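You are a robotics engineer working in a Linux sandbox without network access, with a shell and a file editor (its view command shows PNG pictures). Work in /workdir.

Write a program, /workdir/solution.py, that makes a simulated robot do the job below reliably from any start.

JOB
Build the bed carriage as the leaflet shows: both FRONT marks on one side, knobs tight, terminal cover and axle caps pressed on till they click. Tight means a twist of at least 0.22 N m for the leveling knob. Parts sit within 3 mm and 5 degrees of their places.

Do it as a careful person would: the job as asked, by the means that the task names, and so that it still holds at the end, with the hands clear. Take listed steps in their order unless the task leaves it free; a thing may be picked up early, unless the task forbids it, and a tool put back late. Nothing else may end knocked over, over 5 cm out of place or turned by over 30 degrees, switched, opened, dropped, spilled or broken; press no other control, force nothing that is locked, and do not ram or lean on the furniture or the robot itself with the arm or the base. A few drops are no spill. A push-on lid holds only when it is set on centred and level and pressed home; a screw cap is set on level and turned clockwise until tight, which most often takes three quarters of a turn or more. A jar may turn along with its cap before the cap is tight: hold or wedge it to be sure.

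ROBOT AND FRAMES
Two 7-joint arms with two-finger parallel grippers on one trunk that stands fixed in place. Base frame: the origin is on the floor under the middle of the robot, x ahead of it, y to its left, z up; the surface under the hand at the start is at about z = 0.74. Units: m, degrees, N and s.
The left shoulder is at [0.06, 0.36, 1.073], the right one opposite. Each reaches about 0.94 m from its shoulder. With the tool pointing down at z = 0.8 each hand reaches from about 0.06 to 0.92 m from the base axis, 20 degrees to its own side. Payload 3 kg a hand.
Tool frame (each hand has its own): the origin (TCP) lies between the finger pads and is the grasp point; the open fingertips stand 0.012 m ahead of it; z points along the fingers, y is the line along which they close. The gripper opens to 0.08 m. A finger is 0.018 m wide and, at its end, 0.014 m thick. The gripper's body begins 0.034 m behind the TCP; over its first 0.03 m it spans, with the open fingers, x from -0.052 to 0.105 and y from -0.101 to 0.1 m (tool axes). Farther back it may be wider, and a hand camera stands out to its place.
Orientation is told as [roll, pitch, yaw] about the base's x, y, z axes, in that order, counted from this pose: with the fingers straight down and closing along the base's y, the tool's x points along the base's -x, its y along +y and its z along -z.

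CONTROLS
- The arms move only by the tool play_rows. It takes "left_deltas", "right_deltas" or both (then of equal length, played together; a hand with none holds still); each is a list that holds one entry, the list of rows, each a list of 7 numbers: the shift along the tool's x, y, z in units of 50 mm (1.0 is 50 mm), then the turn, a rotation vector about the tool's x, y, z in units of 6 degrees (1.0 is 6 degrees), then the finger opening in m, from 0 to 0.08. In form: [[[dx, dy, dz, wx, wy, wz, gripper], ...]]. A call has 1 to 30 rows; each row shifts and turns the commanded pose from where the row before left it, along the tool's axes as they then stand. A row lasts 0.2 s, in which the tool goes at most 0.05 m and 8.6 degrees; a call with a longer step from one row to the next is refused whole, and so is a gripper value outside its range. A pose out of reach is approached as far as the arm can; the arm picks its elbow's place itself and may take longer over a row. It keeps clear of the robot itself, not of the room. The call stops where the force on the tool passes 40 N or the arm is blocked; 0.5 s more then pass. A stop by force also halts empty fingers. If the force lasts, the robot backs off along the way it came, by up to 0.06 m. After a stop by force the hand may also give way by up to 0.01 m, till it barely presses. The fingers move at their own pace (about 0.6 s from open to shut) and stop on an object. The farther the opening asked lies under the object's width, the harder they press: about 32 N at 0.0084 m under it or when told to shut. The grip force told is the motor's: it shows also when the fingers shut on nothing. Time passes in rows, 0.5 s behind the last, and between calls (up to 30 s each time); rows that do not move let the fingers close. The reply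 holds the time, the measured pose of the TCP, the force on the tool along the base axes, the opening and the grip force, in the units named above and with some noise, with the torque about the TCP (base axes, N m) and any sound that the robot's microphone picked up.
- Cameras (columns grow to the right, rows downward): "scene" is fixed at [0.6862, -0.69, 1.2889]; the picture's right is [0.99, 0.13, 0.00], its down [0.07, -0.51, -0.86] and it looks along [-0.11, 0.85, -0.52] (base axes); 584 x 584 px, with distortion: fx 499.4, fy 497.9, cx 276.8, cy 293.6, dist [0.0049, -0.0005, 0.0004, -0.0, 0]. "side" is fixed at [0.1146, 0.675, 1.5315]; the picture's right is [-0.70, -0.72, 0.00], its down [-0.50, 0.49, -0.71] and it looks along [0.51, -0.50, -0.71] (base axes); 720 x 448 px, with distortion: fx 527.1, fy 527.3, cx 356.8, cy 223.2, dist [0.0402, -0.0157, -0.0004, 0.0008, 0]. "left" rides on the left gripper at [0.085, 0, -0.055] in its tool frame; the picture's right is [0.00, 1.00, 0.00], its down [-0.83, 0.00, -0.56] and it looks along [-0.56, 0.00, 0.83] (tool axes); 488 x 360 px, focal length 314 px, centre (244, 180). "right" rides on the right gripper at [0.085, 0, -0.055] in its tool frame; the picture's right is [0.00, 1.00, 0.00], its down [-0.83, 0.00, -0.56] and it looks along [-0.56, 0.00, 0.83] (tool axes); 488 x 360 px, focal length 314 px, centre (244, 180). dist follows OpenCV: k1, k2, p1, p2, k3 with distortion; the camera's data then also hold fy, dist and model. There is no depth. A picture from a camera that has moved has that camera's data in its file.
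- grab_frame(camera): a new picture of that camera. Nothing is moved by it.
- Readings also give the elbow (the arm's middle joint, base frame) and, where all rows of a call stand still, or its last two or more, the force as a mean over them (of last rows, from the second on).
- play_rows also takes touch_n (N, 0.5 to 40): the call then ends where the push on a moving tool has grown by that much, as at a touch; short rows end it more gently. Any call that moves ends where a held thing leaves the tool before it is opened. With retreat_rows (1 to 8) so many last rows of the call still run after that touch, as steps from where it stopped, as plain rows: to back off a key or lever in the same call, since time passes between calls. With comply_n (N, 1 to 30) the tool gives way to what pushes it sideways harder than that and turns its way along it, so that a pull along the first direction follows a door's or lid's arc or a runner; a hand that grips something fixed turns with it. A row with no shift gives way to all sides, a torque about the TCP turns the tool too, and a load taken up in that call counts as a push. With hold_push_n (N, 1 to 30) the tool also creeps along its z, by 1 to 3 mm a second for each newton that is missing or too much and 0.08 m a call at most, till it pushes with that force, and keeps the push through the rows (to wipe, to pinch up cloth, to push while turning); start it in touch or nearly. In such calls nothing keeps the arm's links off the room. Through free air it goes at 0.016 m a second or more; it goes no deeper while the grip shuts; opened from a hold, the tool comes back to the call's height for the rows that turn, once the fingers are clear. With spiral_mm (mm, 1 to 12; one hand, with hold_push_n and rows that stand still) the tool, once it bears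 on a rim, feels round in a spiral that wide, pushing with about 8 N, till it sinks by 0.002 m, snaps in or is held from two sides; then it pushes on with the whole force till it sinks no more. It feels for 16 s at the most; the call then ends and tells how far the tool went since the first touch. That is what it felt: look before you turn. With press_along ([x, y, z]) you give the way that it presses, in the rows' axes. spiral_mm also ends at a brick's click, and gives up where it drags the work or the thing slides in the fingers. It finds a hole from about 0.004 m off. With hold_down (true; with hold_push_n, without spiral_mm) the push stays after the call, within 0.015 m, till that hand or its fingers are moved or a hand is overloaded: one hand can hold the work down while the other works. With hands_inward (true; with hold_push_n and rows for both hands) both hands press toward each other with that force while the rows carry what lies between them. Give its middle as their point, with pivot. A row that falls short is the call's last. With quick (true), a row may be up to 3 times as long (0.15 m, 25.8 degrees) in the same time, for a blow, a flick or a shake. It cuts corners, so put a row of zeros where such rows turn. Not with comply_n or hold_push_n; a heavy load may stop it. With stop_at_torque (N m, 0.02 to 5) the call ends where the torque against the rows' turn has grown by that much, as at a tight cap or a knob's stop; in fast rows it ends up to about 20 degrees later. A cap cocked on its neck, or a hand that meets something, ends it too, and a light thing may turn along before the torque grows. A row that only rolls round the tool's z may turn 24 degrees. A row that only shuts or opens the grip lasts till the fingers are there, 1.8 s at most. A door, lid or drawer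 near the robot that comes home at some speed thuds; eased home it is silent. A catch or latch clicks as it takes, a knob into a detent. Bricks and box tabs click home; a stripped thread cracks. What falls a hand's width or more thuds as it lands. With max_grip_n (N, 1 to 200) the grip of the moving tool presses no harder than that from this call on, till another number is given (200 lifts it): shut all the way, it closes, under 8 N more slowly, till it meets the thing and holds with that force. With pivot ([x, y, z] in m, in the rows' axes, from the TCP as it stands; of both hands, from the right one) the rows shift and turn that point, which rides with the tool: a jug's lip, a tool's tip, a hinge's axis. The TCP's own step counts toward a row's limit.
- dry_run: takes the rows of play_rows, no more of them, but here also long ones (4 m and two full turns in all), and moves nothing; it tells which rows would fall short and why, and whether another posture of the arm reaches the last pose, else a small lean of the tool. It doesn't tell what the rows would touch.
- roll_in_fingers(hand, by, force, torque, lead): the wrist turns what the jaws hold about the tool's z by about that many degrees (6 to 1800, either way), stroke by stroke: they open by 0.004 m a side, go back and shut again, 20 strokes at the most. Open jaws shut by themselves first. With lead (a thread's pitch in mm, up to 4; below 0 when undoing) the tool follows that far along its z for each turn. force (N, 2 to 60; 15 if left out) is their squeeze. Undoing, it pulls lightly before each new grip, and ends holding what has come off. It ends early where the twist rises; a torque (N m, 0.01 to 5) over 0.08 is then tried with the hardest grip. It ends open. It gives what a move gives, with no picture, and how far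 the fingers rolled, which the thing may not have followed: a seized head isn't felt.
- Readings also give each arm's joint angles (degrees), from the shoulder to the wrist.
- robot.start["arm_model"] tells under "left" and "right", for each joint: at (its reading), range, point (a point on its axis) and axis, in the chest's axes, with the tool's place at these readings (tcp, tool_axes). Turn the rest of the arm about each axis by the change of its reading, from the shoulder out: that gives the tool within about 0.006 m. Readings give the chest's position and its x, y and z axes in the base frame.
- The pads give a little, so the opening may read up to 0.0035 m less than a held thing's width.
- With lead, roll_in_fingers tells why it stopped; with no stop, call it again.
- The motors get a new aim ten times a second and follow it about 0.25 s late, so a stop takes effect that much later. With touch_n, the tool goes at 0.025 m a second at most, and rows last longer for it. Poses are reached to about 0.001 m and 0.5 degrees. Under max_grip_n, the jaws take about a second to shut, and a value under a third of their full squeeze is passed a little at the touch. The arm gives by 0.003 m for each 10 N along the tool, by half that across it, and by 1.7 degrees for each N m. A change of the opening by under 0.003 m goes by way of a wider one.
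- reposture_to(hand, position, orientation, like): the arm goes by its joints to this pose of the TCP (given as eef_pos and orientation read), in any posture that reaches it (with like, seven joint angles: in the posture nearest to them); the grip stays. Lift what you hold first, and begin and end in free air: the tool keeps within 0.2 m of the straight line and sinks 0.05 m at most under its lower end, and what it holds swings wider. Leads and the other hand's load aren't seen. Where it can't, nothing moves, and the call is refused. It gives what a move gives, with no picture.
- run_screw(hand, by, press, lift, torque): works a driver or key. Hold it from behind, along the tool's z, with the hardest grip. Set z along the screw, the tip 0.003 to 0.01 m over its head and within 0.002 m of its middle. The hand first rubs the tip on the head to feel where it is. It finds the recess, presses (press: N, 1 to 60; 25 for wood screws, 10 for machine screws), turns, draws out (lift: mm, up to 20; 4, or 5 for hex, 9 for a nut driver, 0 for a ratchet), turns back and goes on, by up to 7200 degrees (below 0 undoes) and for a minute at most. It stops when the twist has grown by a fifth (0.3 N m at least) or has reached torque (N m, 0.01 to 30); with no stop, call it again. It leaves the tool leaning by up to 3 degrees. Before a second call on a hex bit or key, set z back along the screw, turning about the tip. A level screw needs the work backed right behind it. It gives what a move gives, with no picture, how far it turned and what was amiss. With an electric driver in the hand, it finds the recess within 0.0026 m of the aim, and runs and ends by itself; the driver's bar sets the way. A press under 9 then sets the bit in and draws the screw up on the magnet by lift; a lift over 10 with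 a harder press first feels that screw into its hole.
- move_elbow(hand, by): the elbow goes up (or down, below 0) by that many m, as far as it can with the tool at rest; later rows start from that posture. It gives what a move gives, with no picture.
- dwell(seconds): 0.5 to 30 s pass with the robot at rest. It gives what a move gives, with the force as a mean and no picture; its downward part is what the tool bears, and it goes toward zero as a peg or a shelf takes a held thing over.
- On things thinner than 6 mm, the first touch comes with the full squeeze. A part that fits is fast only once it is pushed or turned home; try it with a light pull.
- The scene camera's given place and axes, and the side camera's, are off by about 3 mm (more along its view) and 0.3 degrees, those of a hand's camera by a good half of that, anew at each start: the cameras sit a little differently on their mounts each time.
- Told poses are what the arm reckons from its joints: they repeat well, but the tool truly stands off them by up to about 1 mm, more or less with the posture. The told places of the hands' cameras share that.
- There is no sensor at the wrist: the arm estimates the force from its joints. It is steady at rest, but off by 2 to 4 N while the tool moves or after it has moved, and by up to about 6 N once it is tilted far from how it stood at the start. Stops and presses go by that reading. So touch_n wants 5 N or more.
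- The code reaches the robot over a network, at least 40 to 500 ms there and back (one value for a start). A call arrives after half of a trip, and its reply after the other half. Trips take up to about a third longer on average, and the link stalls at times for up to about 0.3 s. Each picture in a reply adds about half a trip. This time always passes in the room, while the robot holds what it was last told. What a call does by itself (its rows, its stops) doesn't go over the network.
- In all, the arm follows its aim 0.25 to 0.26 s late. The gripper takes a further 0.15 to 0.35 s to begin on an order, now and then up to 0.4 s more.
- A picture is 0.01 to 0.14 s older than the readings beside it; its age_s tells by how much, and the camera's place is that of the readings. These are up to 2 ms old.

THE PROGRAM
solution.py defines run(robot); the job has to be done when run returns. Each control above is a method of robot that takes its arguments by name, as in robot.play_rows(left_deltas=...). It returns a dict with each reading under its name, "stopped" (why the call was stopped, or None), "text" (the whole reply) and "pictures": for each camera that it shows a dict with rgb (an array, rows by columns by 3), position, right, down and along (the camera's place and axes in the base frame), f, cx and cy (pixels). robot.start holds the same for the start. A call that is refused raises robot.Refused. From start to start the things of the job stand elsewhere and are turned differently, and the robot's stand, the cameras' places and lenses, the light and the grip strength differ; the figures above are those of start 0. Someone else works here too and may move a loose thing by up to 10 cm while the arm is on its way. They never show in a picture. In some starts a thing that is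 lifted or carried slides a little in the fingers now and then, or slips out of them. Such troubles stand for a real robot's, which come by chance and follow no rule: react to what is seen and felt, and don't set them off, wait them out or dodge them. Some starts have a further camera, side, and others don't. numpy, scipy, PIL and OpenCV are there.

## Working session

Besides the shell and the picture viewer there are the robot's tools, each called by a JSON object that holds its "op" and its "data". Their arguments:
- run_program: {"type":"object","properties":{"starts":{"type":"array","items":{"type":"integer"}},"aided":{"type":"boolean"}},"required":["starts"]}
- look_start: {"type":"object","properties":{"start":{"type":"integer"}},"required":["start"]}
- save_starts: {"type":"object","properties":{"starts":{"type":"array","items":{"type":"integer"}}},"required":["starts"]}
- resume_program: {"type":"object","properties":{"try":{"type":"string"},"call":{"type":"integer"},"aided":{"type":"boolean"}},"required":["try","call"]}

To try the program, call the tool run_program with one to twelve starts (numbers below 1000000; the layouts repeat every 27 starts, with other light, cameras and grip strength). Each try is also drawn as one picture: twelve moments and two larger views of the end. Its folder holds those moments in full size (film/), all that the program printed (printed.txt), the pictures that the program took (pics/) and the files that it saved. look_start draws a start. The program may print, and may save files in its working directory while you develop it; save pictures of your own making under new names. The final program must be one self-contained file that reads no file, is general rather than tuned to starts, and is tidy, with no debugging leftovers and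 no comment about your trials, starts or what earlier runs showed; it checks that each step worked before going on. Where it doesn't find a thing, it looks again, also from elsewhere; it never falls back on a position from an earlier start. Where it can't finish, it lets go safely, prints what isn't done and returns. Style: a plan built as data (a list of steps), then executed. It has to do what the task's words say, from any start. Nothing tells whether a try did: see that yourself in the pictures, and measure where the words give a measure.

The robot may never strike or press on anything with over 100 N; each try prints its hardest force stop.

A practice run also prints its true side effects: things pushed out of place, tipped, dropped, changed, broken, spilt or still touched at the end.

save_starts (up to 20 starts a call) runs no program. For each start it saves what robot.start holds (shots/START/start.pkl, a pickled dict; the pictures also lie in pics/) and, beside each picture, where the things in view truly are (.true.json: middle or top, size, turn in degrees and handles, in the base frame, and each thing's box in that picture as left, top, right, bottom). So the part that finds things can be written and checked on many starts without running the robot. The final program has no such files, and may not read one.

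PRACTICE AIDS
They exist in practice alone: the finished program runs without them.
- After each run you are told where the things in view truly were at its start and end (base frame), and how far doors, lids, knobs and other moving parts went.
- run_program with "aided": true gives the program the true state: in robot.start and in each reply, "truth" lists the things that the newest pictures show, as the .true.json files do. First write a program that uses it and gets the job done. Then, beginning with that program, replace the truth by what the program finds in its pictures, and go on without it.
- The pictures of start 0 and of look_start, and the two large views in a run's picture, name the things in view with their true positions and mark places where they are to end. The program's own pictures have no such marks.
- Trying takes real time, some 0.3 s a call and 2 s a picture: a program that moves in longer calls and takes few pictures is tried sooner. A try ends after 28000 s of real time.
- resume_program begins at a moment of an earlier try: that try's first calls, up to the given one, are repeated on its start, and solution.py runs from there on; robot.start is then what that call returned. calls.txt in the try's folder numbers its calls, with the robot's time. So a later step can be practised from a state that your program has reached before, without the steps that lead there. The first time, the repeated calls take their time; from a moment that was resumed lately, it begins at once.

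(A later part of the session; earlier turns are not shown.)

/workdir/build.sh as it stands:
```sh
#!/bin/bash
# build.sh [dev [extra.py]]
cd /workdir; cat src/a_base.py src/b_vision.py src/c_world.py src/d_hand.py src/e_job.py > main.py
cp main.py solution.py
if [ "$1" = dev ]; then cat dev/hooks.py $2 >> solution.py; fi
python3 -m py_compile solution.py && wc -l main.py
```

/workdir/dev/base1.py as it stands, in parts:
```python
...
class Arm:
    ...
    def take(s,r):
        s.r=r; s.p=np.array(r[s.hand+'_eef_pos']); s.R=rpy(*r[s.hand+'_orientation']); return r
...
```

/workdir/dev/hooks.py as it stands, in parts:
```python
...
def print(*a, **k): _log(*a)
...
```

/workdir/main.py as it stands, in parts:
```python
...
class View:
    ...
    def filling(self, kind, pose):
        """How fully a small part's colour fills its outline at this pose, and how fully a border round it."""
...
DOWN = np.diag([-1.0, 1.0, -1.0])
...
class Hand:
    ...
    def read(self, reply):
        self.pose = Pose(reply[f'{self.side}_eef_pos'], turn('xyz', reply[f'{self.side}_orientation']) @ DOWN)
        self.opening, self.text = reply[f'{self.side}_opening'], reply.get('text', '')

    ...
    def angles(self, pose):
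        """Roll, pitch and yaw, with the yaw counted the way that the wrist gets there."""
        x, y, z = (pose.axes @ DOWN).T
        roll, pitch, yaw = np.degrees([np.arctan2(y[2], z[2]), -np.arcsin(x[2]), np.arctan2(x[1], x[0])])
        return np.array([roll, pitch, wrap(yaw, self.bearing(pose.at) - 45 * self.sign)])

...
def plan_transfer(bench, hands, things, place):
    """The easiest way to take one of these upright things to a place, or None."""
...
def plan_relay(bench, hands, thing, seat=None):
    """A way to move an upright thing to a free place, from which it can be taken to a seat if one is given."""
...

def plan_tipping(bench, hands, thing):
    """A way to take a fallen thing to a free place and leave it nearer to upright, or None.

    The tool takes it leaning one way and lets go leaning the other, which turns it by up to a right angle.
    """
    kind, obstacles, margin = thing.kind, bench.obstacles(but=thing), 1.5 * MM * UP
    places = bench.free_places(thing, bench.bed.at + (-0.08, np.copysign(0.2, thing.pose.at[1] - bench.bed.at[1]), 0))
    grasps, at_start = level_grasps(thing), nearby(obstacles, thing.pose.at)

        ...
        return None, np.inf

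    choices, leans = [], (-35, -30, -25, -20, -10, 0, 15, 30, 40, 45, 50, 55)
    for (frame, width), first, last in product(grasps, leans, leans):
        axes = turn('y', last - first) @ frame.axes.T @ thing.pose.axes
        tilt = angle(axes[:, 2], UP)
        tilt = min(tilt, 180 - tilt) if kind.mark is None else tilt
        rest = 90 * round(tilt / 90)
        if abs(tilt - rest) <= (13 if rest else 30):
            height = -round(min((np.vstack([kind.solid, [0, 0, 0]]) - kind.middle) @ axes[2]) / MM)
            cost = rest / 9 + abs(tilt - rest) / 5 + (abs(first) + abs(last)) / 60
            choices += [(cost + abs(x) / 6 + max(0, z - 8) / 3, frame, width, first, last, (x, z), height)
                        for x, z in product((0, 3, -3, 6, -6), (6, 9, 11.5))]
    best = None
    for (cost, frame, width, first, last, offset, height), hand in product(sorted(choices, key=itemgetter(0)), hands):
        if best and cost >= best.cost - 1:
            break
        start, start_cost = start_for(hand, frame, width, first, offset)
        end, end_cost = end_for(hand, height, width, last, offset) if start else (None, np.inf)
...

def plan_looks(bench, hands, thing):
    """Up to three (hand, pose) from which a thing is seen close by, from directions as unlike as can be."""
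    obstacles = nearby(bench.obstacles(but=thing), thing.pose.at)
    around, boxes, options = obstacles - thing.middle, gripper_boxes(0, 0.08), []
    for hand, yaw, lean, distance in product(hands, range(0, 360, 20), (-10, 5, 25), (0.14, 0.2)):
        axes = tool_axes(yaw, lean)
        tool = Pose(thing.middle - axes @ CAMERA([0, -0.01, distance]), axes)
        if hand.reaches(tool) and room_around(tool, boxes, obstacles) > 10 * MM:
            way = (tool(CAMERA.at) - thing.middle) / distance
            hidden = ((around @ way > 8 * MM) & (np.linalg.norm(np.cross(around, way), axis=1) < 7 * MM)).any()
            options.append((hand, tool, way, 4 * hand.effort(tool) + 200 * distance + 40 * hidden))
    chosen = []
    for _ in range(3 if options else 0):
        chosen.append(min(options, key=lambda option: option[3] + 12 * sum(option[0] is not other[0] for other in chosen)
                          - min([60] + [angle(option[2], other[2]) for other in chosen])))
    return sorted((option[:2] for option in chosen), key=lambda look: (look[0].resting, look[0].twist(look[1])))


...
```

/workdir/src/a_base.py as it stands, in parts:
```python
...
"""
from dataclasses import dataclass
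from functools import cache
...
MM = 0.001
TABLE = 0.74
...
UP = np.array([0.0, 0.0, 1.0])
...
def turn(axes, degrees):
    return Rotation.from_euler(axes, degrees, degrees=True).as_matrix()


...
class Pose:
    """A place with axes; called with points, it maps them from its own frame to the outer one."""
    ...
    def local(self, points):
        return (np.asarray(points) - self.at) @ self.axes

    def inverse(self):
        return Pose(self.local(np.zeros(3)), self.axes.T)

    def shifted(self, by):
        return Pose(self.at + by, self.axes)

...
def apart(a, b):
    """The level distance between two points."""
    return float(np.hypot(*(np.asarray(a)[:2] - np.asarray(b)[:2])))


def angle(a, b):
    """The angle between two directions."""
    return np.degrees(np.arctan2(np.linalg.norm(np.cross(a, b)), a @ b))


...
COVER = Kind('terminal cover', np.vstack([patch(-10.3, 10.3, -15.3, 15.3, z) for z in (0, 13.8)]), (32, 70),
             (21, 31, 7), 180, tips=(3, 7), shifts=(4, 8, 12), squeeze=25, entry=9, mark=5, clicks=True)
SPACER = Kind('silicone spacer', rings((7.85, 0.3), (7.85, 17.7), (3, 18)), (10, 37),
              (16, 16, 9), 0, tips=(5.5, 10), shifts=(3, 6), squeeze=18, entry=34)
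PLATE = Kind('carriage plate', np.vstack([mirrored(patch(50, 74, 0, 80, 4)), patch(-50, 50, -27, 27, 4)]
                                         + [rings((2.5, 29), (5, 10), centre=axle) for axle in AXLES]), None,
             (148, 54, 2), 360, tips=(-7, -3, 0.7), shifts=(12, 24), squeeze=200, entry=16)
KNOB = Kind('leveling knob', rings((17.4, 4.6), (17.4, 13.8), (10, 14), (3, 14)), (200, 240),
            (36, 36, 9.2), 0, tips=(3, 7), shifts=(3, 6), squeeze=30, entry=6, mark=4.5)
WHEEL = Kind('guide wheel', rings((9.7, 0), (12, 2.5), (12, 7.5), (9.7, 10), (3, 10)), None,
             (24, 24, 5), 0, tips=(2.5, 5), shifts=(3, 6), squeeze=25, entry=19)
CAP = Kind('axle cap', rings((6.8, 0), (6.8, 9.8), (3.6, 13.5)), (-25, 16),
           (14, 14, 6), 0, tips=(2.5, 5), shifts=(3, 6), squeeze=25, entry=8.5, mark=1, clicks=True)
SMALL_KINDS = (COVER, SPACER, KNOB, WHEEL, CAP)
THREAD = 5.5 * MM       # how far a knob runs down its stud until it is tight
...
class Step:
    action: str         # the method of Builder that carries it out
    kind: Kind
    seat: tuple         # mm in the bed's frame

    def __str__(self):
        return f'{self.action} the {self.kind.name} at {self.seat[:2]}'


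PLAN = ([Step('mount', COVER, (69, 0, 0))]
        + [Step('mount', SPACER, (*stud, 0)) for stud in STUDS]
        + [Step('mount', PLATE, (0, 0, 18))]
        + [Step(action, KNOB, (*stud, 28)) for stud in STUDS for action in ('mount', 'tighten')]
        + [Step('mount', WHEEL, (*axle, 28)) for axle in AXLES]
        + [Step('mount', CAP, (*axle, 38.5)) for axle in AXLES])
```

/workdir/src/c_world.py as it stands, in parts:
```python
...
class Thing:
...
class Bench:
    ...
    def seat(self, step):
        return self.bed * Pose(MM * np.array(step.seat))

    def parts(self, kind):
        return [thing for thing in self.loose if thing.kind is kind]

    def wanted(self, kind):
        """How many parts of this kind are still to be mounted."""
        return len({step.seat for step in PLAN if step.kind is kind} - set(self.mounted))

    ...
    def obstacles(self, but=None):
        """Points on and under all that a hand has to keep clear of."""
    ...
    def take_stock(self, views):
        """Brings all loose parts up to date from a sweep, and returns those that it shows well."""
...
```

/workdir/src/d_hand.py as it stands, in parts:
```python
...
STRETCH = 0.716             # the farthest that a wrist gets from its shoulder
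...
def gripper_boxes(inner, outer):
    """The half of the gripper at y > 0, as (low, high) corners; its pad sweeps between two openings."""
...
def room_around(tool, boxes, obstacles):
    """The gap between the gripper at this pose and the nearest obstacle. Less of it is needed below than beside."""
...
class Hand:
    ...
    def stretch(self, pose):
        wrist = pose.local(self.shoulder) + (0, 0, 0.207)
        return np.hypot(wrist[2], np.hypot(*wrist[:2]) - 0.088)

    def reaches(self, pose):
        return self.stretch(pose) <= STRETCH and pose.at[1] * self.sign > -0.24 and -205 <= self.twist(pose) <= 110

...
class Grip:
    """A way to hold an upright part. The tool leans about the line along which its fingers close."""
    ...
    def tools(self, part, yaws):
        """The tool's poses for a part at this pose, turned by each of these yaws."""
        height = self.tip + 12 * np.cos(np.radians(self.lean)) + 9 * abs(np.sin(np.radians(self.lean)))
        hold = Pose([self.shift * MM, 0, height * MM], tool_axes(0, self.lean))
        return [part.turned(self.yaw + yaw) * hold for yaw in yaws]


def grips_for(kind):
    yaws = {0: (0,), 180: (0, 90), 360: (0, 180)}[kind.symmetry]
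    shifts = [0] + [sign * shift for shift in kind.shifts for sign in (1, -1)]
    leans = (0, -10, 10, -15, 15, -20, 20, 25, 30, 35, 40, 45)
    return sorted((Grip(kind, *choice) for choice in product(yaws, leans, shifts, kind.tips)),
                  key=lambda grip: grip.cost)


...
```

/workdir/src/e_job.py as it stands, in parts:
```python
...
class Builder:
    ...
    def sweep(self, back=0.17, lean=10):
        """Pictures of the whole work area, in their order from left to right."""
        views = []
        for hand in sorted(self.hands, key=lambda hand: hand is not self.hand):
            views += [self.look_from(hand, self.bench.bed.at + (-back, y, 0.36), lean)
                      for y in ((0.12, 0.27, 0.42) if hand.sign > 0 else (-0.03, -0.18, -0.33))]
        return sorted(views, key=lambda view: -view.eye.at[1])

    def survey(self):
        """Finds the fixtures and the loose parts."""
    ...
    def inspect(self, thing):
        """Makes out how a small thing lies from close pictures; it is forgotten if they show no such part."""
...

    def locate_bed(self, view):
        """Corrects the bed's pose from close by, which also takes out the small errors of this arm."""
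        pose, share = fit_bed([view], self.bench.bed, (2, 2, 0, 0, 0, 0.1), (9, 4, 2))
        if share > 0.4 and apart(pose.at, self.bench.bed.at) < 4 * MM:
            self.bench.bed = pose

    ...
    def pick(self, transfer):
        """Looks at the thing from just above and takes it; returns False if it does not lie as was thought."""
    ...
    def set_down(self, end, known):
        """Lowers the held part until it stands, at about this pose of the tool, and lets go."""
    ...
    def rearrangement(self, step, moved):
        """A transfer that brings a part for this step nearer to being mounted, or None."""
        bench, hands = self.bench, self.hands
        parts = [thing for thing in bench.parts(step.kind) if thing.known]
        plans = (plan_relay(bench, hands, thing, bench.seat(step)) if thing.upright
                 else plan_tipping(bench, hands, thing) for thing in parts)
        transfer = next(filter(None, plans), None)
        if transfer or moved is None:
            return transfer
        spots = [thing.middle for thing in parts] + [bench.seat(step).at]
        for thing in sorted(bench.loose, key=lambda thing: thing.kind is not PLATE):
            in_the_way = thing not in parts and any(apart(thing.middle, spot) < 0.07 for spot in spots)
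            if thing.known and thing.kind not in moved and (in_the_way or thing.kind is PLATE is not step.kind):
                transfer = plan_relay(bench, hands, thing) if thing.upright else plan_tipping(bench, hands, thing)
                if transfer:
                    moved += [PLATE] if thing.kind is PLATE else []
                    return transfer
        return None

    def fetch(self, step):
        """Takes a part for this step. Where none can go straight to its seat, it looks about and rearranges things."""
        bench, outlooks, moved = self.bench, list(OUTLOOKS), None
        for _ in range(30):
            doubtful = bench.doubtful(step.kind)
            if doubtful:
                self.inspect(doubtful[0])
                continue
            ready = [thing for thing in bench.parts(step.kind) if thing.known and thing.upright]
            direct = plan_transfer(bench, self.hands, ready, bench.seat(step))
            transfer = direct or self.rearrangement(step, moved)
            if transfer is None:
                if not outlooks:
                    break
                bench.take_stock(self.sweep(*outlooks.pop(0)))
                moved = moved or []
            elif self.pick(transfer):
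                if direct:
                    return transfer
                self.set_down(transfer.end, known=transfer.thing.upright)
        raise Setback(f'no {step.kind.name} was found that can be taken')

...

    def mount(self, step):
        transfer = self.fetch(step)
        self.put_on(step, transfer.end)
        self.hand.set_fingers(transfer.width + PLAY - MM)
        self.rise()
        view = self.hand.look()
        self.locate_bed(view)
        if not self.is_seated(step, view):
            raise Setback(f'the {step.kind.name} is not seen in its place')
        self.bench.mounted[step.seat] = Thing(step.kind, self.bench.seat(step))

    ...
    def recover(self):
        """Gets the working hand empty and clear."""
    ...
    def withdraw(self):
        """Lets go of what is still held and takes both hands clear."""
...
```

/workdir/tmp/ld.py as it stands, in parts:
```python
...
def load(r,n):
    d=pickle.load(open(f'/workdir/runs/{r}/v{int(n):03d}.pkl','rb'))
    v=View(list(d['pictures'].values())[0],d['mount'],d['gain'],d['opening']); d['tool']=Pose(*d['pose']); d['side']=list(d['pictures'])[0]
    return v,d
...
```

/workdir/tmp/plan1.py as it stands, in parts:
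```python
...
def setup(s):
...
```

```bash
''','''        things = [thing for thing in self.loose + list(self.mounted.values())
                  if thing is not but and (thing.known or thing.distance < np.inf)]
''')
s=s.replace('''    def patches(self, view, kind):''','''    def is_uncovered(self, thing):
        """Whether a thing can be lifted without taking the plate along."""
        over = [plate.points() - thing.middle for plate in self.parts(PLATE) if plate is not thing]
        return not any(((np.hypot(*points[:, :2].T) < (thing.kind.size[0] / 2 + 2) * MM) & (points[:, 2] > 0)).any()
                       for points in over)

    def patches(self, view, kind):''')
s=s.replace('''    def notice(self, view):''','''    def take_stock(self, views):
        """Brings all loose parts up to date from a sweep, and returns those that it shows well."""
        self.loose = [thing for thing in self.loose if thing.known and thing.kind is not PLATE]
        plate = find_plate(views, self.bed.at) if self.wanted(PLATE) else None
        seen = [Thing(PLATE, plate)] if plate else []
        self.loose += seen
        seen += [thing for view in views for thing in self.notice(view)]
        for thing in self.loose:
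            thing.known &= thing in seen
        return seen

    def notice(self, view):''')
s=s.replace('''        kind, level = thing.kind, abs(thing.pose.axes[2]) > 0.99
        spread''','''        kind, level = thing.kind, abs(thing.pose.axes[2]) > 0.99
        if kind is PLATE:
            thing.pose, share = fit_plate([view], thing.pose, (4, 4, 2, 1, 1, 2))
            return share > 0.55
        spread''')
s=s.replace("distance < max(thing.distance, 0.2)","distance < max(thing.distance, 0.23)")
open(p,'w').write(s)
EOF
cat > tmp/plan1.py <<'EOF'
import sys,time,pickle,glob,json
exec(open('/workdir/main.py').read())
np.set_printoptions(precision=0,suppress=True,linewidth=200)
class R: Refused=KeyError
def setup(s):
    r=R(); r.start=pickle.load(open(f'/workdir/shots/{s}/start.pkl','rb')); B=Builder(r)
    b=spot_bed([View(p,opening=.08 if k in('left','right') else None) for k,p in r.start['pictures'].items()])
    b.at[:2]=np.round((b.at[:2]-.01)/.05)*.05+.01
    B.bench=be=Bench(b); be.stand=Pose(b.at+[.014,.253,-.013])
    T={tuple(t['centre']):t for f in glob.glob(f'/workdir/shots/{s}/pics/*.true.json') for t in json.load(open(f))['things']}
    for t in T.values():
        k=[k for k in SMALL_KINDS+(PLATE,) if k.name==t['name']][0]
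        be.loose.append(Thing(k,Pose([*t['centre'][:2],t['centre'][2]-.0145 if k is PLATE else .74],turn('z',t['yaw']+90) if k.symmetry else np.eye(3))))
    be.ground=np.vstack([be.bed(NEST),be.stand(STAND)]+[t.points() for t in be.loose])
    for h in B.hands: h.aim=h.rest
    return B,be,b
if __name__=='__main__':
  for s in (map(int,sys.argv[1:]) if len(sys.argv)>1 else range(27)):
    B,be,b=setup(s); out=[];t0=time.time()
    def desc(tr): return f'{tr.thing.kind.name.split()[1][:2]}:{tr.hand.side[0]}'+(f'{tr.hand.angles(tr.end)[1]:.0f}' if abs(tr.hand.angles(tr.end)[1])>1 else '')
    def pick(tr): be.loose.remove(tr.thing); B.hand=tr.hand; B.tr=tr; return True
    def sd(e,known): p=e*B.tr.start.inverse()*B.tr.thing.pose; be.loose.append(Thing(B.tr.thing.kind,p)); out.append(f'{{{desc(B.tr)}>{(p.at-b.at)[:2]*1e3}}}')
    B.pick=pick;B.set_down=sd;be.take_stock=lambda v:None;B.sweep=lambda *a:None
    for st in PLAN:
        if st.action!='mount':
            k=be.mounted[st.seat]; k.pose=k.pose.shifted(-THREAD*UP)
            out[-1]+='('+','.join(str(plan_strokes(h,k.pose.at,be.obstacles(but=k))[1]) for h in B.hands)+')'; continue
        try: out.append(desc(B.fetch(st)))
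        except Setback as e: out.append(f'FAIL[{st.kind.name} left {len(be.parts(st.kind))}]')
        be.mounted[st.seat]=Thing(st.kind,be.seat(st))
    print(s,' '.join(out),round(time.time()-t0),flush=True)
EOF
./build.sh && (timeout 550 python3 tmp/plan1.py 0 3 4 10 11 12 > tmp/o1.txt 2>&1 & timeout 550 python3 tmp/plan1.py 16 26 7 19 20 > tmp/o2.txt 2>&1; wait; cat tmp/o1.txt tmp/o2.txt)
```

```text
1321 main.py
0 co:l sp:l sp:l sp:l {pl:l>[ 14. 253.]} sp:l pl:l kn:l(285,65) kn:r(285,285) kn:l(285,285) kn:r(285,285) wh:l wh:r wh:l-10 ca:l ca:r ca:r 2
3 co:r-10 sp:r-20 {sp:l-20>[-145.  -40.]} sp:r sp:l-15 sp:l pl:l-20 kn:r-15(70,80) kn:r(0,285) kn:r(90,285) kn:r(285,285) wh:r wh:r wh:r-15 ca:r ca:r ca:r 6
4 co:l sp:l sp:l-10 sp:r sp:l-15 pl:l kn:l(285,55) kn:r(105,285) kn:r(285,285) kn:r(285,285) wh:l wh:r wh:r-15 ca:r-10 ca:r-10 ca:r25 3
10 co:l sp:l sp:l-10 sp:l sp:l pl:l kn:l(285,55) kn:r(105,285) kn:l(285,285) kn:r(285,285) wh:r-10 wh:r wh:r ca:l ca:r-10 FAIL[axle cap left 1] 6
11 co:l sp:l sp:l sp:l sp:l pl:l-20 kn:l(285,0) kn:l(285,110) kn:r(285,285) kn:r-10(285,285) wh:r-15 wh:r wh:r30 ca:r-15 ca:r-10 FAIL[axle cap left 1] 5
12 {co:l>[-160.   80.]} co:l45 sp:l30 sp:r35 sp:l-10 sp:l pl:l-10 kn:l-20(65,0) kn:r-20(0,55) kn:r(100,285) kn:r-10(285,120) wh:l-20 wh:r-15 wh:l-10 ca:r30 ca:r-15 ca:r-15 7
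16 co:l-20 sp:l-10 sp:r-15 sp:l sp:l pl:l kn:l-10(130,35) kn:r-10(50,100) kn:r(285,285) kn:r(285,285) wh:l-10 wh:r wh:r ca:r-15 ca:r-20 FAIL[axle cap left 1] 4
26 co:r-10 sp:l-20 {sp:l>[-145.  125.]} sp:r sp:l-15 {pl:l>[ 14. 253.]} sp:l pl:l-20 kn:r-15(70,80) kn:r(0,285) kn:r(90,285) kn:r(285,285) wh:r wh:r wh:r-20 ca:r-10 ca:r-10 FAIL[axle cap left 1] 7
7 co:l sp:l sp:l sp:r {pl:l>[ 14. 253.]} sp:l pl:l kn:r(285,285) kn:r(285,285) kn:r(285,285) kn:r(285,285) wh:r wh:r wh:r ca:r ca:r ca:r 2
19 co:l sp:l sp:r {pl:l>[ 14. 253.]} sp:l sp:l pl:l kn:r(285,285) kn:r(285,285) kn:r(285,285) kn:r(285,285) wh:r wh:r wh:r ca:r ca:r ca:r 2
20 co:l-20 sp:l-10 sp:l35 sp:l sp:l pl:l kn:l-10(130,35) kn:r-10(50,100) kn:r(285,285) kn:r(285,285) wh:l-10 wh:r wh:r ca:r-15 ca:r ca:r-10 4
```

```bash
cd /workdir && cat > tmp/p2.py <<'EOF'
from plan1 import *
for s in range(27):
    B,be,b=setup(s)
    out=[]
    for t in be.loose:
        d=min(apart(h.shoulder,t.pose.at) for h in B.hands)
        if d>.82: out.append(f'{t.kind.name.split()[1]} {t.pose.at[:2]*1e3} rel {(t.pose.at-b.at)[:2]*1e3} d={d:.3f}')
    print(s,b.at[:2]*1e3,len(be.loose),*out,sep=' | ')
B,be,b=setup(10); h=B.hands[1]
for lean in (25,30,35,40,45,50):
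  for shift in (0,3,6):
    g=Grip(CAP,0,lean,shift,2.5); d=.8
    while h.stretch(g.tools(Pose([h.shoulder[0]+d,h.shoulder[1],.74]),[180])[0])<STRETCH: d+=.001
    print(lean,shift,round(d,3),room_around(g.tools(Pose([0,0,.74]),[180])[0],gripper_boxes(.014,.023),np.zeros((0,3))),end=' | ')
  print()
EOF
cd tmp && python3 p2.py
```

```text
0 | [660. 110.] | 16
1 | [610. -90.] | 16
2 | [660.  10.] | 16
3 | [760. -90.] | 16 | spacer [825.  27.] rel [ 65. 117.] d=0.834
4 | [710.  60.] | 16 | cap [857. -31.] rel [147. -91.] d=0.862
5 | [660.  60.] | 16
6 | [710. -90.] | 16
7 | [610. -40.] | 16
8 | [660.  60.] | 16 | wheel [ 864. -129.] rel [ 204. -189.] d=0.837
9 | [760. -40.] | 16 | cap [ 904. -194.] rel [ 144. -154.] d=0.860 | cap [ 892. -302.] rel [ 132. -262.] d=0.834
10 | [710.  60.] | 16 | cap [845. -17.] rel [135. -77.] d=0.857
11 | [710. 110.] | 16 | wheel [857. -23.] rel [ 147. -133.] d=0.865 | cap [851.  27.] rel [141. -83.] d=0.858
12 | [810.  10.] | 16 | cap [ 862. -155.] rel [  52. -165.] d=0.828 | cap [ 872. -194.] rel [  62. -204.] d=0.829
13 | [710.  60.] | 16
14 | [610. 110.] | 16
15 | [760.  60.] | 16
16 | [760.  10.] | 16 | cap [891. -79.] rel [131. -89.] d=0.877 | cap [ 859. -150.] rel [  99. -160.] d=0.826
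17 | [660. 110.] | 16
18 | [660.  60.] | 16
19 | [610. -40.] | 16
20 | [760.  10.] | 16
21 | [710.  10.] | 16 | spacer [881. 140.] rel [171. 130.] d=0.850 | cap [ 876. -133.] rel [ 166. -143.] d=0.847
22 | [610. -40.] | 16
23 | [610.  60.] | 16
24 | [660. -90.] | 16
25 | [610. -90.] | 16
26 | [760. -90.] | 16 | wheel [ 902. -220.] rel [ 142. -130.] d=0.854 | cap [ 888. -176.] rel [128. -86.] d=0.848
25 0 0.864 0.012 | 25 3 0.867 0.012 | 25 6 0.87 0.012 | 
30 0 0.873 0.012 | 30 3 0.876 0.012 | 30 6 0.879 0.012 | 
35 0 0.88 0.012 | 35 3 0.883 0.012 | 35 6 0.886 0.012 | 
40 0 0.884 0.012 | 40 3 0.887 0.012 | 40 6 0.89 0.012 | 
45 0 0.887 0.012 | 45 3 0.89 0.012 | 45 6 0.893 0.012 | 
50 0 0.886 0.012 | 50 3 0.889 0.012 | 50 6 0.892 0.012 | 
```

```bash
cd /workdir/tmp && cat > p3.py <<'EOF'
from plan1 import *
for s,rel in ((10,(135,-77)),(11,(141,-83)),(16,(131,-89)),(26,(128,-86)),(4,(147,-91))):
    B,be,b=setup(s)
    t=min(be.parts(CAP),key=lambda t:apart(t.pose.at,b.at+np.array([*rel,0])*MM)); be.loose=[t]
    for stage in ('empty','built'):
        if stage=='built':
            for st in PLAN:
                if st.kind is not CAP: be.mounted[st.seat]=Thing(st.kind,be.seat(st).shifted(-THREAD*UP*(st.kind is KNOB)))
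        ob=be.obstacles(but=t); res=[]
        for h in B.hands:
            for g in grips_for(CAP):
                for yaw,tool in zip(range(0,360,5),g.tools(t.pose,range(0,360,5))):
                    if h.reaches(tool): res.append((round(room_around(tool,gripper_boxes(.014,.023),ob)*1e3,1),-round(h.stretch(tool),3),h.side,g.lean,g.shift,g.tip,yaw))
        res.sort(reverse=True); print(s,stage,len([r for r in res if r[0]>=2.5]),res[:2])
EOF
python3 p3.py
```

```text
10 empty 133 [(np.float64(11.8), np.float64(-0.715), 'right', 25, -6, 5, 210), (np.float64(11.6), np.float64(-0.715), 'right', 25, -6, 2.5, 210)]
10 built 0 [(np.float64(1.8), np.float64(-0.712), 'right', 25, -3, 5, 215), (np.float64(1.8), np.float64(-0.715), 'right', 25, -6, 5, 215)]
11 empty 129 [(np.float64(12.0), np.float64(-0.715), 'left', 25, 0, 5, 135), (np.float64(11.8), np.float64(-0.715), 'left', 25, 0, 2.5, 135)]
11 built 0 [(np.float64(-0.9), np.float64(-0.714), 'right', 35, 3, 5, 205), (np.float64(-2.1), np.float64(-0.705), 'left', 35, -6, 5, 135)]
16 empty 8 [(np.float64(6.2), np.float64(-0.714), 'right', 30, 6, 5, 200), (np.float64(4.6), np.float64(-0.714), 'right', 30, 6, 5, 205)]
16 built 0 [(np.float64(-4.5), np.float64(-0.715), 'right', 40, -6, 5, 200), (np.float64(-4.7), np.float64(-0.713), 'right', 35, 0, 5, 200)]
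26 empty 130 [(np.float64(11.5), np.float64(-0.714), 'right', -20, 3, 5, 20), (np.float64(10.7), np.float64(-0.711), 'right', -20, 0, 5, 20)]
26 built 0 [(np.float64(1.8), np.float64(-0.715), 'right', -20, 3, 5, 25), (np.float64(1.8), np.float64(-0.715), 'right', -20, 3, 2.5, 25)]
4 empty 213 [(np.float64(12.0), np.float64(-0.708), 'right', 25, 6, 5, 200), (np.float64(12.0), np.float64(-0.709), 'right', 25, 6, 2.5, 200)]
4 built 30 [(np.float64(6.5), np.float64(-0.714), 'right', 25, 0, 5, 205), (np.float64(6.2), np.float64(-0.711), 'right', 25, 3, 5, 205)]
```

```bash
cd /workdir && python3 - <<'EOF'
p='src/a_base.py'; s=open(p).read()
s=s.replace('''    seat: tuple         # mm in the bed's frame

    def __str__(self):
        return f'{self.action} the {self.kind.name} at {self.seat[:2]}'
''','''    seat: tuple = None  # mm in the bed's frame

    def __str__(self):
        return f"{self.action.replace('_', ' ')} the {self.kind.name}" + (f' at {self.seat[:2]}' if self.seat else 's')
''')
s=s.replace('''        + [Step('mount', PLATE,''','''        + [Step('bring_in', kind) for kind in (KNOB, WHEEL, CAP)]
        + [Step('mount', PLATE,''')
s=s.rstrip('\n')+"\nMOUNTINGS = [step for step in PLAN if step.action == 'mount']\n\n"
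s=s.replace("from dataclasses","from copy import copy\nfrom dataclasses")
open(p,'w').write(s)
p='src/c_world.py'; s=open(p).read()
s=s.replace("return len({step.seat for step in PLAN if step.kind is kind} - set(self.mounted))",
"""return sum(step.kind is kind and step.seat not in self.mounted for step in MOUNTINGS)

    def finished(self):
        \"\"\"The bench as it will be once the carriage is built.\"\"\"
        bench = copy(self)
        bench.loose, bench.mounted = [], {step.seat: Thing(step.kind, self.seat(step)) for step in MOUNTINGS}
        return bench""")
open(p,'w').write(s)
p='src/e_job.py'; s=open(p).read()
s=s.replace('''    def locate_bed(self, view):''','''    def known_parts(self, kind):
        """The loose parts of a kind, after a close look at all that may be a missing one."""
        while self.bench.doubtful(kind):
            self.inspect(self.bench.doubtful(kind)[0])
        return [thing for thing in self.bench.parts(kind) if thing.known]

    def locate_bed(self, view):''')
s=s.replace('''        for _ in range(30):
            doubtful = bench.doubtful(step.kind)
            if doubtful:
                self.inspect(doubtful[0])
                continue
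            ready = [thing for thing in bench.parts(step.kind) if thing.known and thing.upright]
''','''        for _ in range(20):
            ready = [thing for thing in self.known_parts(step.kind) if thing.upright]
''')
s=s.replace('''        parts = [thing for thing in bench.parts(step.kind) if thing.known]
        plans''','''        parts = self.known_parts(step.kind)
        plans''')
s=s.replace('''    def mount(self, step):''','''    def bring_in(self, step):
        """Moves to a free place each part of a kind that the carriage, once built, would leave no room to take."""
        bench, seat = self.bench, self.bench.seat(next(later for later in MOUNTINGS if later.kind is step.kind))
        for _ in range(8):
            plans = (plan_relay(bench, self.hands, thing, seat) if thing.upright else plan_tipping(bench, self.hands, thing)
                     for thing in self.known_parts(step.kind)
                     if not (thing.upright and plan_transfer(bench.finished(), self.hands, [thing], thing.pose)))
            transfer = next(filter(None, plans), None)
            if transfer is None:
                return
            if self.pick(transfer):
                self.set_down(transfer.end, known=transfer.thing.upright)

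    def mount(self, step):''')
open(p,'w').write(s)
p='tmp/plan1.py'; s=open(p).read()
s=s.replace("        if st.action!='mount':","        if st.action=='bring_in': B.bring_in(st); continue\n        if st.action!='mount':")
open(p,'w').write(s)
EOF
cat > dev/hooks.py <<'EOF'

# ================= development hooks (not part of the final program)
import pickle as _pk, time as _time, traceback as _tb
np.set_printoptions(precision=1, suppress=True, linewidth=220)
_S = {'t': 0, 'n': 0, 'truth': {}, 'call': 0}
_print = print
def _log(*a):
    with open('log.txt', 'a') as f: _print(f"[{_S['t']:.0f} c{_S['call']}]", *a, file=f)
def print(*a, **k): _log(*(a if a[0].startswith('done') else ('SETBACK', *a)))
def _truth(kind, at):
    T = [t for t in _S.get('last', []) if t['name'] == kind.name]
    if not T: return None
    return min(T, key=lambda t: np.linalg.norm(np.array(t['centre']) - at))
def _err(kind, pose):
    c = pose([0, 0, 0.0145 if kind is PLATE else kind.solid[:, 2].max() / 2]); t = _truth(kind, c)
    return '' if t is None else f"err {(c - t['centre']) * 1e3} tilt {t['tilt']} yaw {t['yaw']} foot {t['foot_top_z'][0]}"
class _Robot:
    def __init__(s, r): s.r, s.start, s.Refused = r, r.start, r.Refused
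    def __getattr__(s, n):
        f = getattr(s.r, n)
        def g(**k):
            r = f(**k); _S['call'] += 1; _S['t'] = r.get('t', _S['t'])
            if n == 'grab_frame':
                _S['last'] = r.get('truth', []); _S['reply'] = r
                for t in _S['last']:
                    if not any(u['name'] == t['name'] and np.linalg.norm(np.array(u['centre']) - t['centre']) < .004 for u in _S['truth'].values()):
                        _S['truth'][len(_S['truth'])] = t
                        if _S['call'] > 16 and t['foot_top_z'][0] < .752 or 15 < t['tilt'] < 170: _log('   TRUTH new', t['name'], t['centre'], 'tilt', t['tilt'])
            elif n == 'play_rows':
                h = 'left' if 'left_deltas' in k else 'right'
                x = [l for l in r['text'].split('\n') if not l.startswith(('t:', 'left_', 'right_', 'chest', 'left joints', 'right joints', 'stops so'))]
                x = [l.replace("the force on the tool changed by as much as was asked; the commanded pose now lies on the row's line, as far along as the tool got", 'TOUCH').replace('the commanded pose is now the measured one', 'SYNC').replace('stopped in ', '').replace(f' ({h} hand)', '').replace(f'the {h} tool went since the first touch', 'went').replace('it sank and bears again, or is held from two sides', 'SANK') for l in x]
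                o = {a: b for a, b in k.items() if a in ('touch_n', 'hold_push_n', 'stop_at_torque')}
                if x or (o and 'stop_at_torque' not in o): _log('    ', h[0], len(k[h + '_deltas'][0]), o, np.array(r[h + '_eef_pos']) * 1e3, r[h + '_orientation'], 'F', r[h + '_ft_force'], *(['T', r[h + '_ft_torque']] if 'stop_at_torque' in o else []), 'o', r[h + '_opening'], x or '')
            return r
        return g
def _wrap(cls, name, after=None, before=None):
    f = getattr(cls, name)
    def g(*a, **k):
        b = before and before(*a, **k); r = f(*a, **k)
        if after: after(r, b, *a, **k)
        return r
    setattr(cls, name, g)
def _yaw(p): return round(float(np.degrees(np.arctan2(p.axes[1, 0], p.axes[0, 0]))), 2)
def _tilt(p): return round(float(angle(p.axes[:, 2], UP)))
def _looked(v, b, h):
    ld = h.load and (h.load.kind.name, h.load.pose.at, h.load.pose.axes)
    _pk.dump(dict(pictures=_S['reply']['pictures'], truth=_S['last'], mount=h.mount, gain=h.gain, opening=h.opening, pose=(h.pose.at, h.pose.axes), load=ld), open(f"v{_S['call']:03d}.pkl", 'wb'))
_wrap(Hand, 'look', _looked)
def _moved(r, b, h, rows):
    e = (h.pose.at - h.aim.at) * 1e3; a = np.degrees(Rotation.from_matrix(h.pose.axes.T @ h.aim.axes).magnitude())
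    if np.linalg.norm(e) > 1.8 or a > 1.2 or _S['call'] - b > (len(rows) + 29) // 30: _log('   OFF AIM', _S['call'] - b, h.side, e, round(a, 1), h.aim.at * 1e3, h.angles(h.aim), round(h.stretch(h.aim), 3))
_wrap(Hand, 'move', _moved, lambda h, rows: _S['call'])
def _stock(r, b, B, v):
    _log('stock', ' | '.join(f"{k.name.split()[1]} " + ' '.join(f"({t.pose.at[0]*1e3:.0f},{t.pose.at[1]*1e3:.0f}{'' if t.known else '!'})" for t in B.parts(k) if t in r or t.known) + f" +{sum(t not in r and not t.known for t in B.parts(k))}?" for k in (PLATE,) + SMALL_KINDS if B.wanted(k)).replace(' +0?', ''))
_wrap(Bench, 'take_stock', _stock)
def _bench(r, b, s):
    B = s.bench
    _log('bed', B.bed.at * 1e3, _yaw(B.bed), 'stand', B.stand and ((B.stand.at - B.bed.at) * 1e3, _yaw(B.stand)), 'leaflet', B.leaflet and ((B.leaflet.at - B.bed.at) * 1e3, _yaw(B.leaflet)), 'mounts', [h.mount * 1e3 for h in s.hands])
_wrap(Builder, 'survey', _bench)
def _picked(r, b, s, t):
    h = t.hand
    _log('  picked' if r else '  NOT PICKED', t.thing.kind.name, h.side, f'lean {h.angles(t.start)[1]:.0f}>{h.angles(t.end)[1]:.0f} yaw {h.angles(t.start)[2]:.0f}>{h.angles(t.end)[2]:.0f} cost {t.cost:.1f}', 'held', h.load and h.load.middle * 1e3, t.thing.pose.at * 1e3, _err(t.thing.kind, t.thing.pose), 'o', h.opening, t.thing.known)
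_wrap(Builder, 'pick', _picked)
def _inspected(r, b, s, t):
    n = [x for x in s.bench.loose if x not in b]
    _log('  INSPECTED', t.kind.name, t.middle * 1e3, '->', *([n[0].middle * 1e3, 'tilt', _tilt(n[0].pose), _err(t.kind, n[0].pose)] if n else ['nothing', _err(t.kind, t.pose)]))
_wrap(Builder, 'inspect', _inspected, lambda s, t: list(s.bench.loose))
_wrap(Builder, 'set_down', lambda r, b, s, end, known: _log('  SET DOWN', s.bench.loose[-1].kind.name, s.bench.loose[-1].middle * 1e3, 'tilt', _tilt(s.bench.loose[-1].pose)))
_fit0 = fit
def fit(*a, **k):
    r = _fit0(*a, **k); _S['share'] = round(float(r[1]), 2); _S['fit'] = r[0]; return r
_wrap(Builder, 'locate_bed', lambda r, b, s, v: _log('  bed local', s.bench.bed.at * 1e3, _yaw(s.bench.bed), _S['share'], s.hand.load and 'load ' + _err(s.hand.load.kind, s.hand.pose * s.hand.load.pose) or ''))
_ms0 = measure_slide
def measure_slide(h, v):
    b = h.pose * h.load.pose; _ms0(h, v); _log('  plate in hand', (_S['fit'].at - b.at) * 1e3, _S['share'])
_wrap(Builder, 'is_seated', lambda r, b, s, step, v: _log('  seated', r, _S['share'] if step.kind is PLATE else np.array(v.filling(step.kind, s.bench.seat(step))) * 100, _err(step.kind, s.bench.seat(step))))
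_wrap(Builder, 'put_on', lambda r, b, s, step, t: _log('  on at', ((s.hand.pose * s.hand.load.pose).at - s.bench.seat(step).at) * 1e3, 'click', s.hand.heard_click))
_run0 = run
def run(robot):
    t0 = _time.time()
    try: _run0(_Robot(robot))
    except Exception: _log(_tb.format_exc()); _print('CRASH')
    _log('wall', round(_time.time() - t0))
EOF
cat > dev/fast.py <<'EOF'

# ---- dev: no tightening
THREAD = 0.0
Builder.tighten = lambda s, step: None
EOF
cat > dev/mk_tip.py <<'EOF'
src=open('/workdir/main.py').read()
f=src[src.index('def plan_tipping('):src.index('def plan_looks(')]
f=f.replace('def plan_tipping(bench, hands, thing)','def plan_knock(bench, hands, thing, goal)').replace('cost = rest / 9','cost = abs(rest - goal) / 4').replace("(13 if rest else 30)","(13 if rest % 180 else 25)")
open('/workdir/dev/tip.py','w').write('\n'+f+'''
def _run0(robot):
    B = Builder(robot); B.survey(); be = B.bench
    sel = int(abs(robot.start['left_eef_pos'][0]) * 1e4)
    jobs = [(KNOB, 180), (CAP, 90), (COVER, 180), (SPACER, 90), (WHEEL, 90), (CAP, 180)]
    jobs = jobs[sel % 6:] + jobs[:sel % 6]
    for kind, goal in jobs:
        try:
            _log('=====', kind.name, goal)
            near = min((t for t in B.known_parts(kind) if t.upright), key=lambda t: t.pose.at[0]).middle
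            def mine(): return min(B.known_parts(kind), key=lambda t: apart(t.middle, near))
            for phase in ('knock', 'right'):
                for i in range(4):
                    t = mine()
                    if (abs(_tilt(t.pose) - goal) < 20) if phase == 'knock' else t.upright: break
                    t0 = _time.process_time()
                    tr = plan_knock(be, B.hands, t, goal) if phase == 'knock' else plan_tipping(be, B.hands, t)
                    _log(phase, 'plan took', round(_time.process_time() - t0, 1))
                    if not tr: _log('NO PLAN'); break
                    if B.pick(tr): B.set_down(tr.end, known=False); near = be.loose[-1].middle
        except (Setback, ValueError, robot.Refused) as e:
            _log('SETBACK', repr(e)); B.recover(); be.take_stock(B.sweep())
    B.withdraw()
''')
EOF
./build.sh && python3 dev/mk_tip.py && (timeout 550 python3 tmp/plan1.py 0 3 4 10 11 12 9 21 8 > tmp/o1.txt 2>&1 & timeout 550 python3 tmp/plan1.py 16 26 15 14 > tmp/o2.txt 2>&1; wait; cat tmp/o1.txt tmp/o2.txt)
cat > tmp/p4.py <<'EOF'
from plan1 import *
B,be,b=setup(2)
for kind in SMALL_KINDS:
  for tilt in (90,180):
    t=min(be.parts(kind),key=lambda t:t.pose.at[0]); old=t.pose
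    ax=turn('ZY',[40,tilt]); h=-min((kind.solid-kind.middle)@ax[2]); t.pose=Pose(np.array([*old.at[:2],TABLE+h])-ax@kind.middle,ax)
    t0=time.time(); tr=plan_tipping(be,B.hands,t); t1=time.time(); L=plan_looks(be,B.hands,t); t2=time.time()
    if tr:
        e=tr.end*tr.start.inverse()*t.pose
        print(kind.name,tilt,tr.hand.side,tr.hand.angles(tr.start),tr.hand.angles(tr.end),tr.start.local(t.middle)*1e3,round(tr.cost,1),'end tilt',round(angle(e.axes[:,2],UP)),(e(kind.middle)-b.at+[0,0,.013])*1e3,round(t1-t0,1),round(t2-t1,1),[(h.side[0],h.angles(p)[1:]) for h,p in L])
    else: print(kind.name,tilt,None)
    t.pose=old
EOF
cd tmp; python3 p4.py
```

```text
1346 main.py
0 co:l sp:l sp:l sp:l {pl:l>[ 14. 253.]} sp:l pl:l kn:l(285,65) kn:r(285,285) kn:l(285,285) kn:r(285,285) wh:l wh:r wh:l-10 ca:l ca:r ca:r 3
3 co:r-10 sp:r-20 {sp:l-20>[-145.  -40.]} sp:r sp:l-15 sp:l pl:l-20 kn:r-15(70,80) kn:r(0,285) kn:r(90,285) kn:r(285,285) wh:r wh:r wh:r-15 ca:r ca:r ca:r 9
4 co:l sp:l sp:l-10 sp:r sp:l-15 {ca:r30>[-145.  -55.]} pl:l kn:l(285,55) kn:r(105,285) kn:r(285,285) kn:r(285,285) wh:l wh:r wh:r-15 ca:l ca:r ca:r-10 4
10 co:l sp:l sp:l-10 sp:l sp:l {ca:r25>[-145.  -25.]} pl:l kn:l(285,55) kn:r(105,285) kn:l(285,285) kn:r(285,285) wh:r-10 wh:r wh:r ca:l ca:r ca:r-10 4
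11 co:l sp:l sp:l sp:l sp:l {ca:l30>[-145.  -25.]} pl:l-20 kn:l(285,0) kn:l(285,110) kn:r(285,285) kn:r-10(285,285) wh:r-15 wh:r wh:r30 ca:l ca:r ca:r-10 5
12 {co:l>[-160.   80.]} co:l45 sp:l30 sp:r35 sp:l-10 sp:l pl:l-10 kn:l-20(65,0) kn:r-20(0,55) kn:r(100,285) kn:r-10(285,120) wh:l-20 wh:r-15 wh:l-10 ca:r30 ca:r-15 ca:r-15 8
9 co:r-10 sp:l-15 sp:r-10 sp:r sp:l pl:l-10 kn:l-15(85,60) kn:r-10(0,100) kn:r(285,285) kn:r(285,285) wh:r-10 wh:r wh:r-10 ca:r-10 ca:r-20 ca:r30 6
21 {pl:l>[ 14. 273.]} co:r-10 sp:l sp:r sp:l sp:l-20 pl:l kn:l(285,80) kn:r(85,285) kn:r(285,285) kn:r(285,285) wh:r wh:r wh:r-10 ca:r ca:r ca:r-20 3
8 co:l sp:l sp:l sp:l sp:l pl:l kn:l(285,90) kn:r(285,285) kn:r(285,285) kn:r(285,285) wh:l wh:r wh:r-20 ca:r ca:l ca:r 2
16 co:l-20 sp:l-10 sp:r-15 sp:l sp:l {ca:r30>[-145.  -40.]} pl:l kn:l-10(130,35) kn:r-10(50,100) kn:r(285,285) kn:r(285,285) wh:l-10 wh:r wh:r ca:l-10 ca:r ca:r-20 4
26 co:r-10 sp:l-20 {sp:l>[-145.  125.]} sp:r sp:l-15 {pl:l>[ 14. 253.]} sp:l {ca:r-20>[-145.    5.]} pl:l-20 kn:r-15(70,80) kn:r(0,285) kn:r(90,285) kn:r(285,285) wh:r wh:r wh:r-20 ca:r ca:r-10 ca:r-10 5
15 co:l-15 sp:l-10 sp:r-20 sp:l sp:l pl:l kn:l-10(285,0) kn:r-20(75,80) kn:r(285,285) kn:r-10(285,100) wh:l wh:r-10 wh:r-10 ca:r-20 ca:r-10 ca:r-15 5
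14 co:r sp:l sp:l sp:l sp:l pl:l kn:l(285,120) kn:r(285,285) kn:l(285,285) kn:r(285,285) wh:r wh:r wh:l ca:r ca:r ca:r-10 3
terminal cover 90 right [  0. -20. 220.] [  0.  50. 120.] [-0. -0.  9.] 9.2 end tilt 20 [-145.   95.   12.] 1.6 0.1 [('l', array([ -10., -160.])), ('l', array([ 25., -20.])), ('l', array([-10.,  80.]))]
terminal cover 180 left [  0. -30. -50.] [   0.   55. -150.] [-0.  0. 11.] 15.3 end tilt 95 [-145.   95.   16.] 0.5 0.1 [('l', array([ -10., -160.])), ('l', array([ 25., -20.])), ('l', array([-10.,  80.]))]
silicone spacer 90 left [   0.   50. -140.] [  0. -30.  30.] [-3.  0. 11.] 6.6 end tilt 170 [140. 200.  10.] 1.5 0.1 [('r', array([-10., 180.])), ('r', array([25., 40.])), ('r', array([-10., -60.]))]
silicone spacer 180 left [ 0. -0. -0.] [ 0. -0.  0.] [0. 0. 6.] 0.4 end tilt 180 [140. 200.   9.] 0.3 0.1 [('r', array([-10., 180.])), ('r', array([25., 40.])), ('r', array([-10., -60.]))]
leveling knob 90 right [ 0. 55. 40.] [  0. -30.  30.] [0. 0. 9.] 4.0 end tilt 5 [ -85. -145.    9.] 0.6 0.1 [('r', array([-10., 160.])), ('r', array([25., 20.])), ('r', array([-10., -80.]))]
leveling knob 180 right [ 0. 50. 30.] [  0. -30.  30.] [-6. -0. 11.] 16.3 end tilt 100 [ -85. -145.   18.] 0.7 0.1 [('r', array([-10., 160.])), ('r', array([25., 20.])), ('r', array([-10., -80.]))]
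guide wheel 90 right [  0. -30.  40.] [ 0. 45.  0.] [ 0.  0. 11.] 7.5 end tilt 165 [ -55. -145.    9.] 1.5 0.1 [('l', array([ -10., -180.])), ('l', array([ 25., -40.])), ('l', array([-10.,  60.]))]
guide wheel 180 left [ 0. -0. -0.] [  0.  -0. -60.] [0. 0. 9.] 0.9 end tilt 180 [ -85. -145.    5.] 0.3 0.1 [('l', array([ -10., -180.])), ('l', array([ 25., -40.])), ('l', array([-10.,  60.]))]
axle cap 90 right [ 0. 45. 40.] [  0. -30.   0.] [-3.  0. 11.] 6.5 end tilt 15 [ -85. -145.    8.] 0.4 0.0 [('r', array([-10., 140.])), ('r', array([25.,  0.])), ('r', array([ -10., -100.]))]
axle cap 180 right [  0.  50. -45.] [  0. -30.   0.] [-3.  0. 11.] 16.4 end tilt 100 [ -85. -145.    9.] 0.9 0.0 [('r', array([-10., 140.])), ('r', array([25.,  0.])), ('r', array([ -10., -100.]))]
```

```bash
cd /workdir
./build.sh dev dev/tip.py
```

```text
1346 main.py
```

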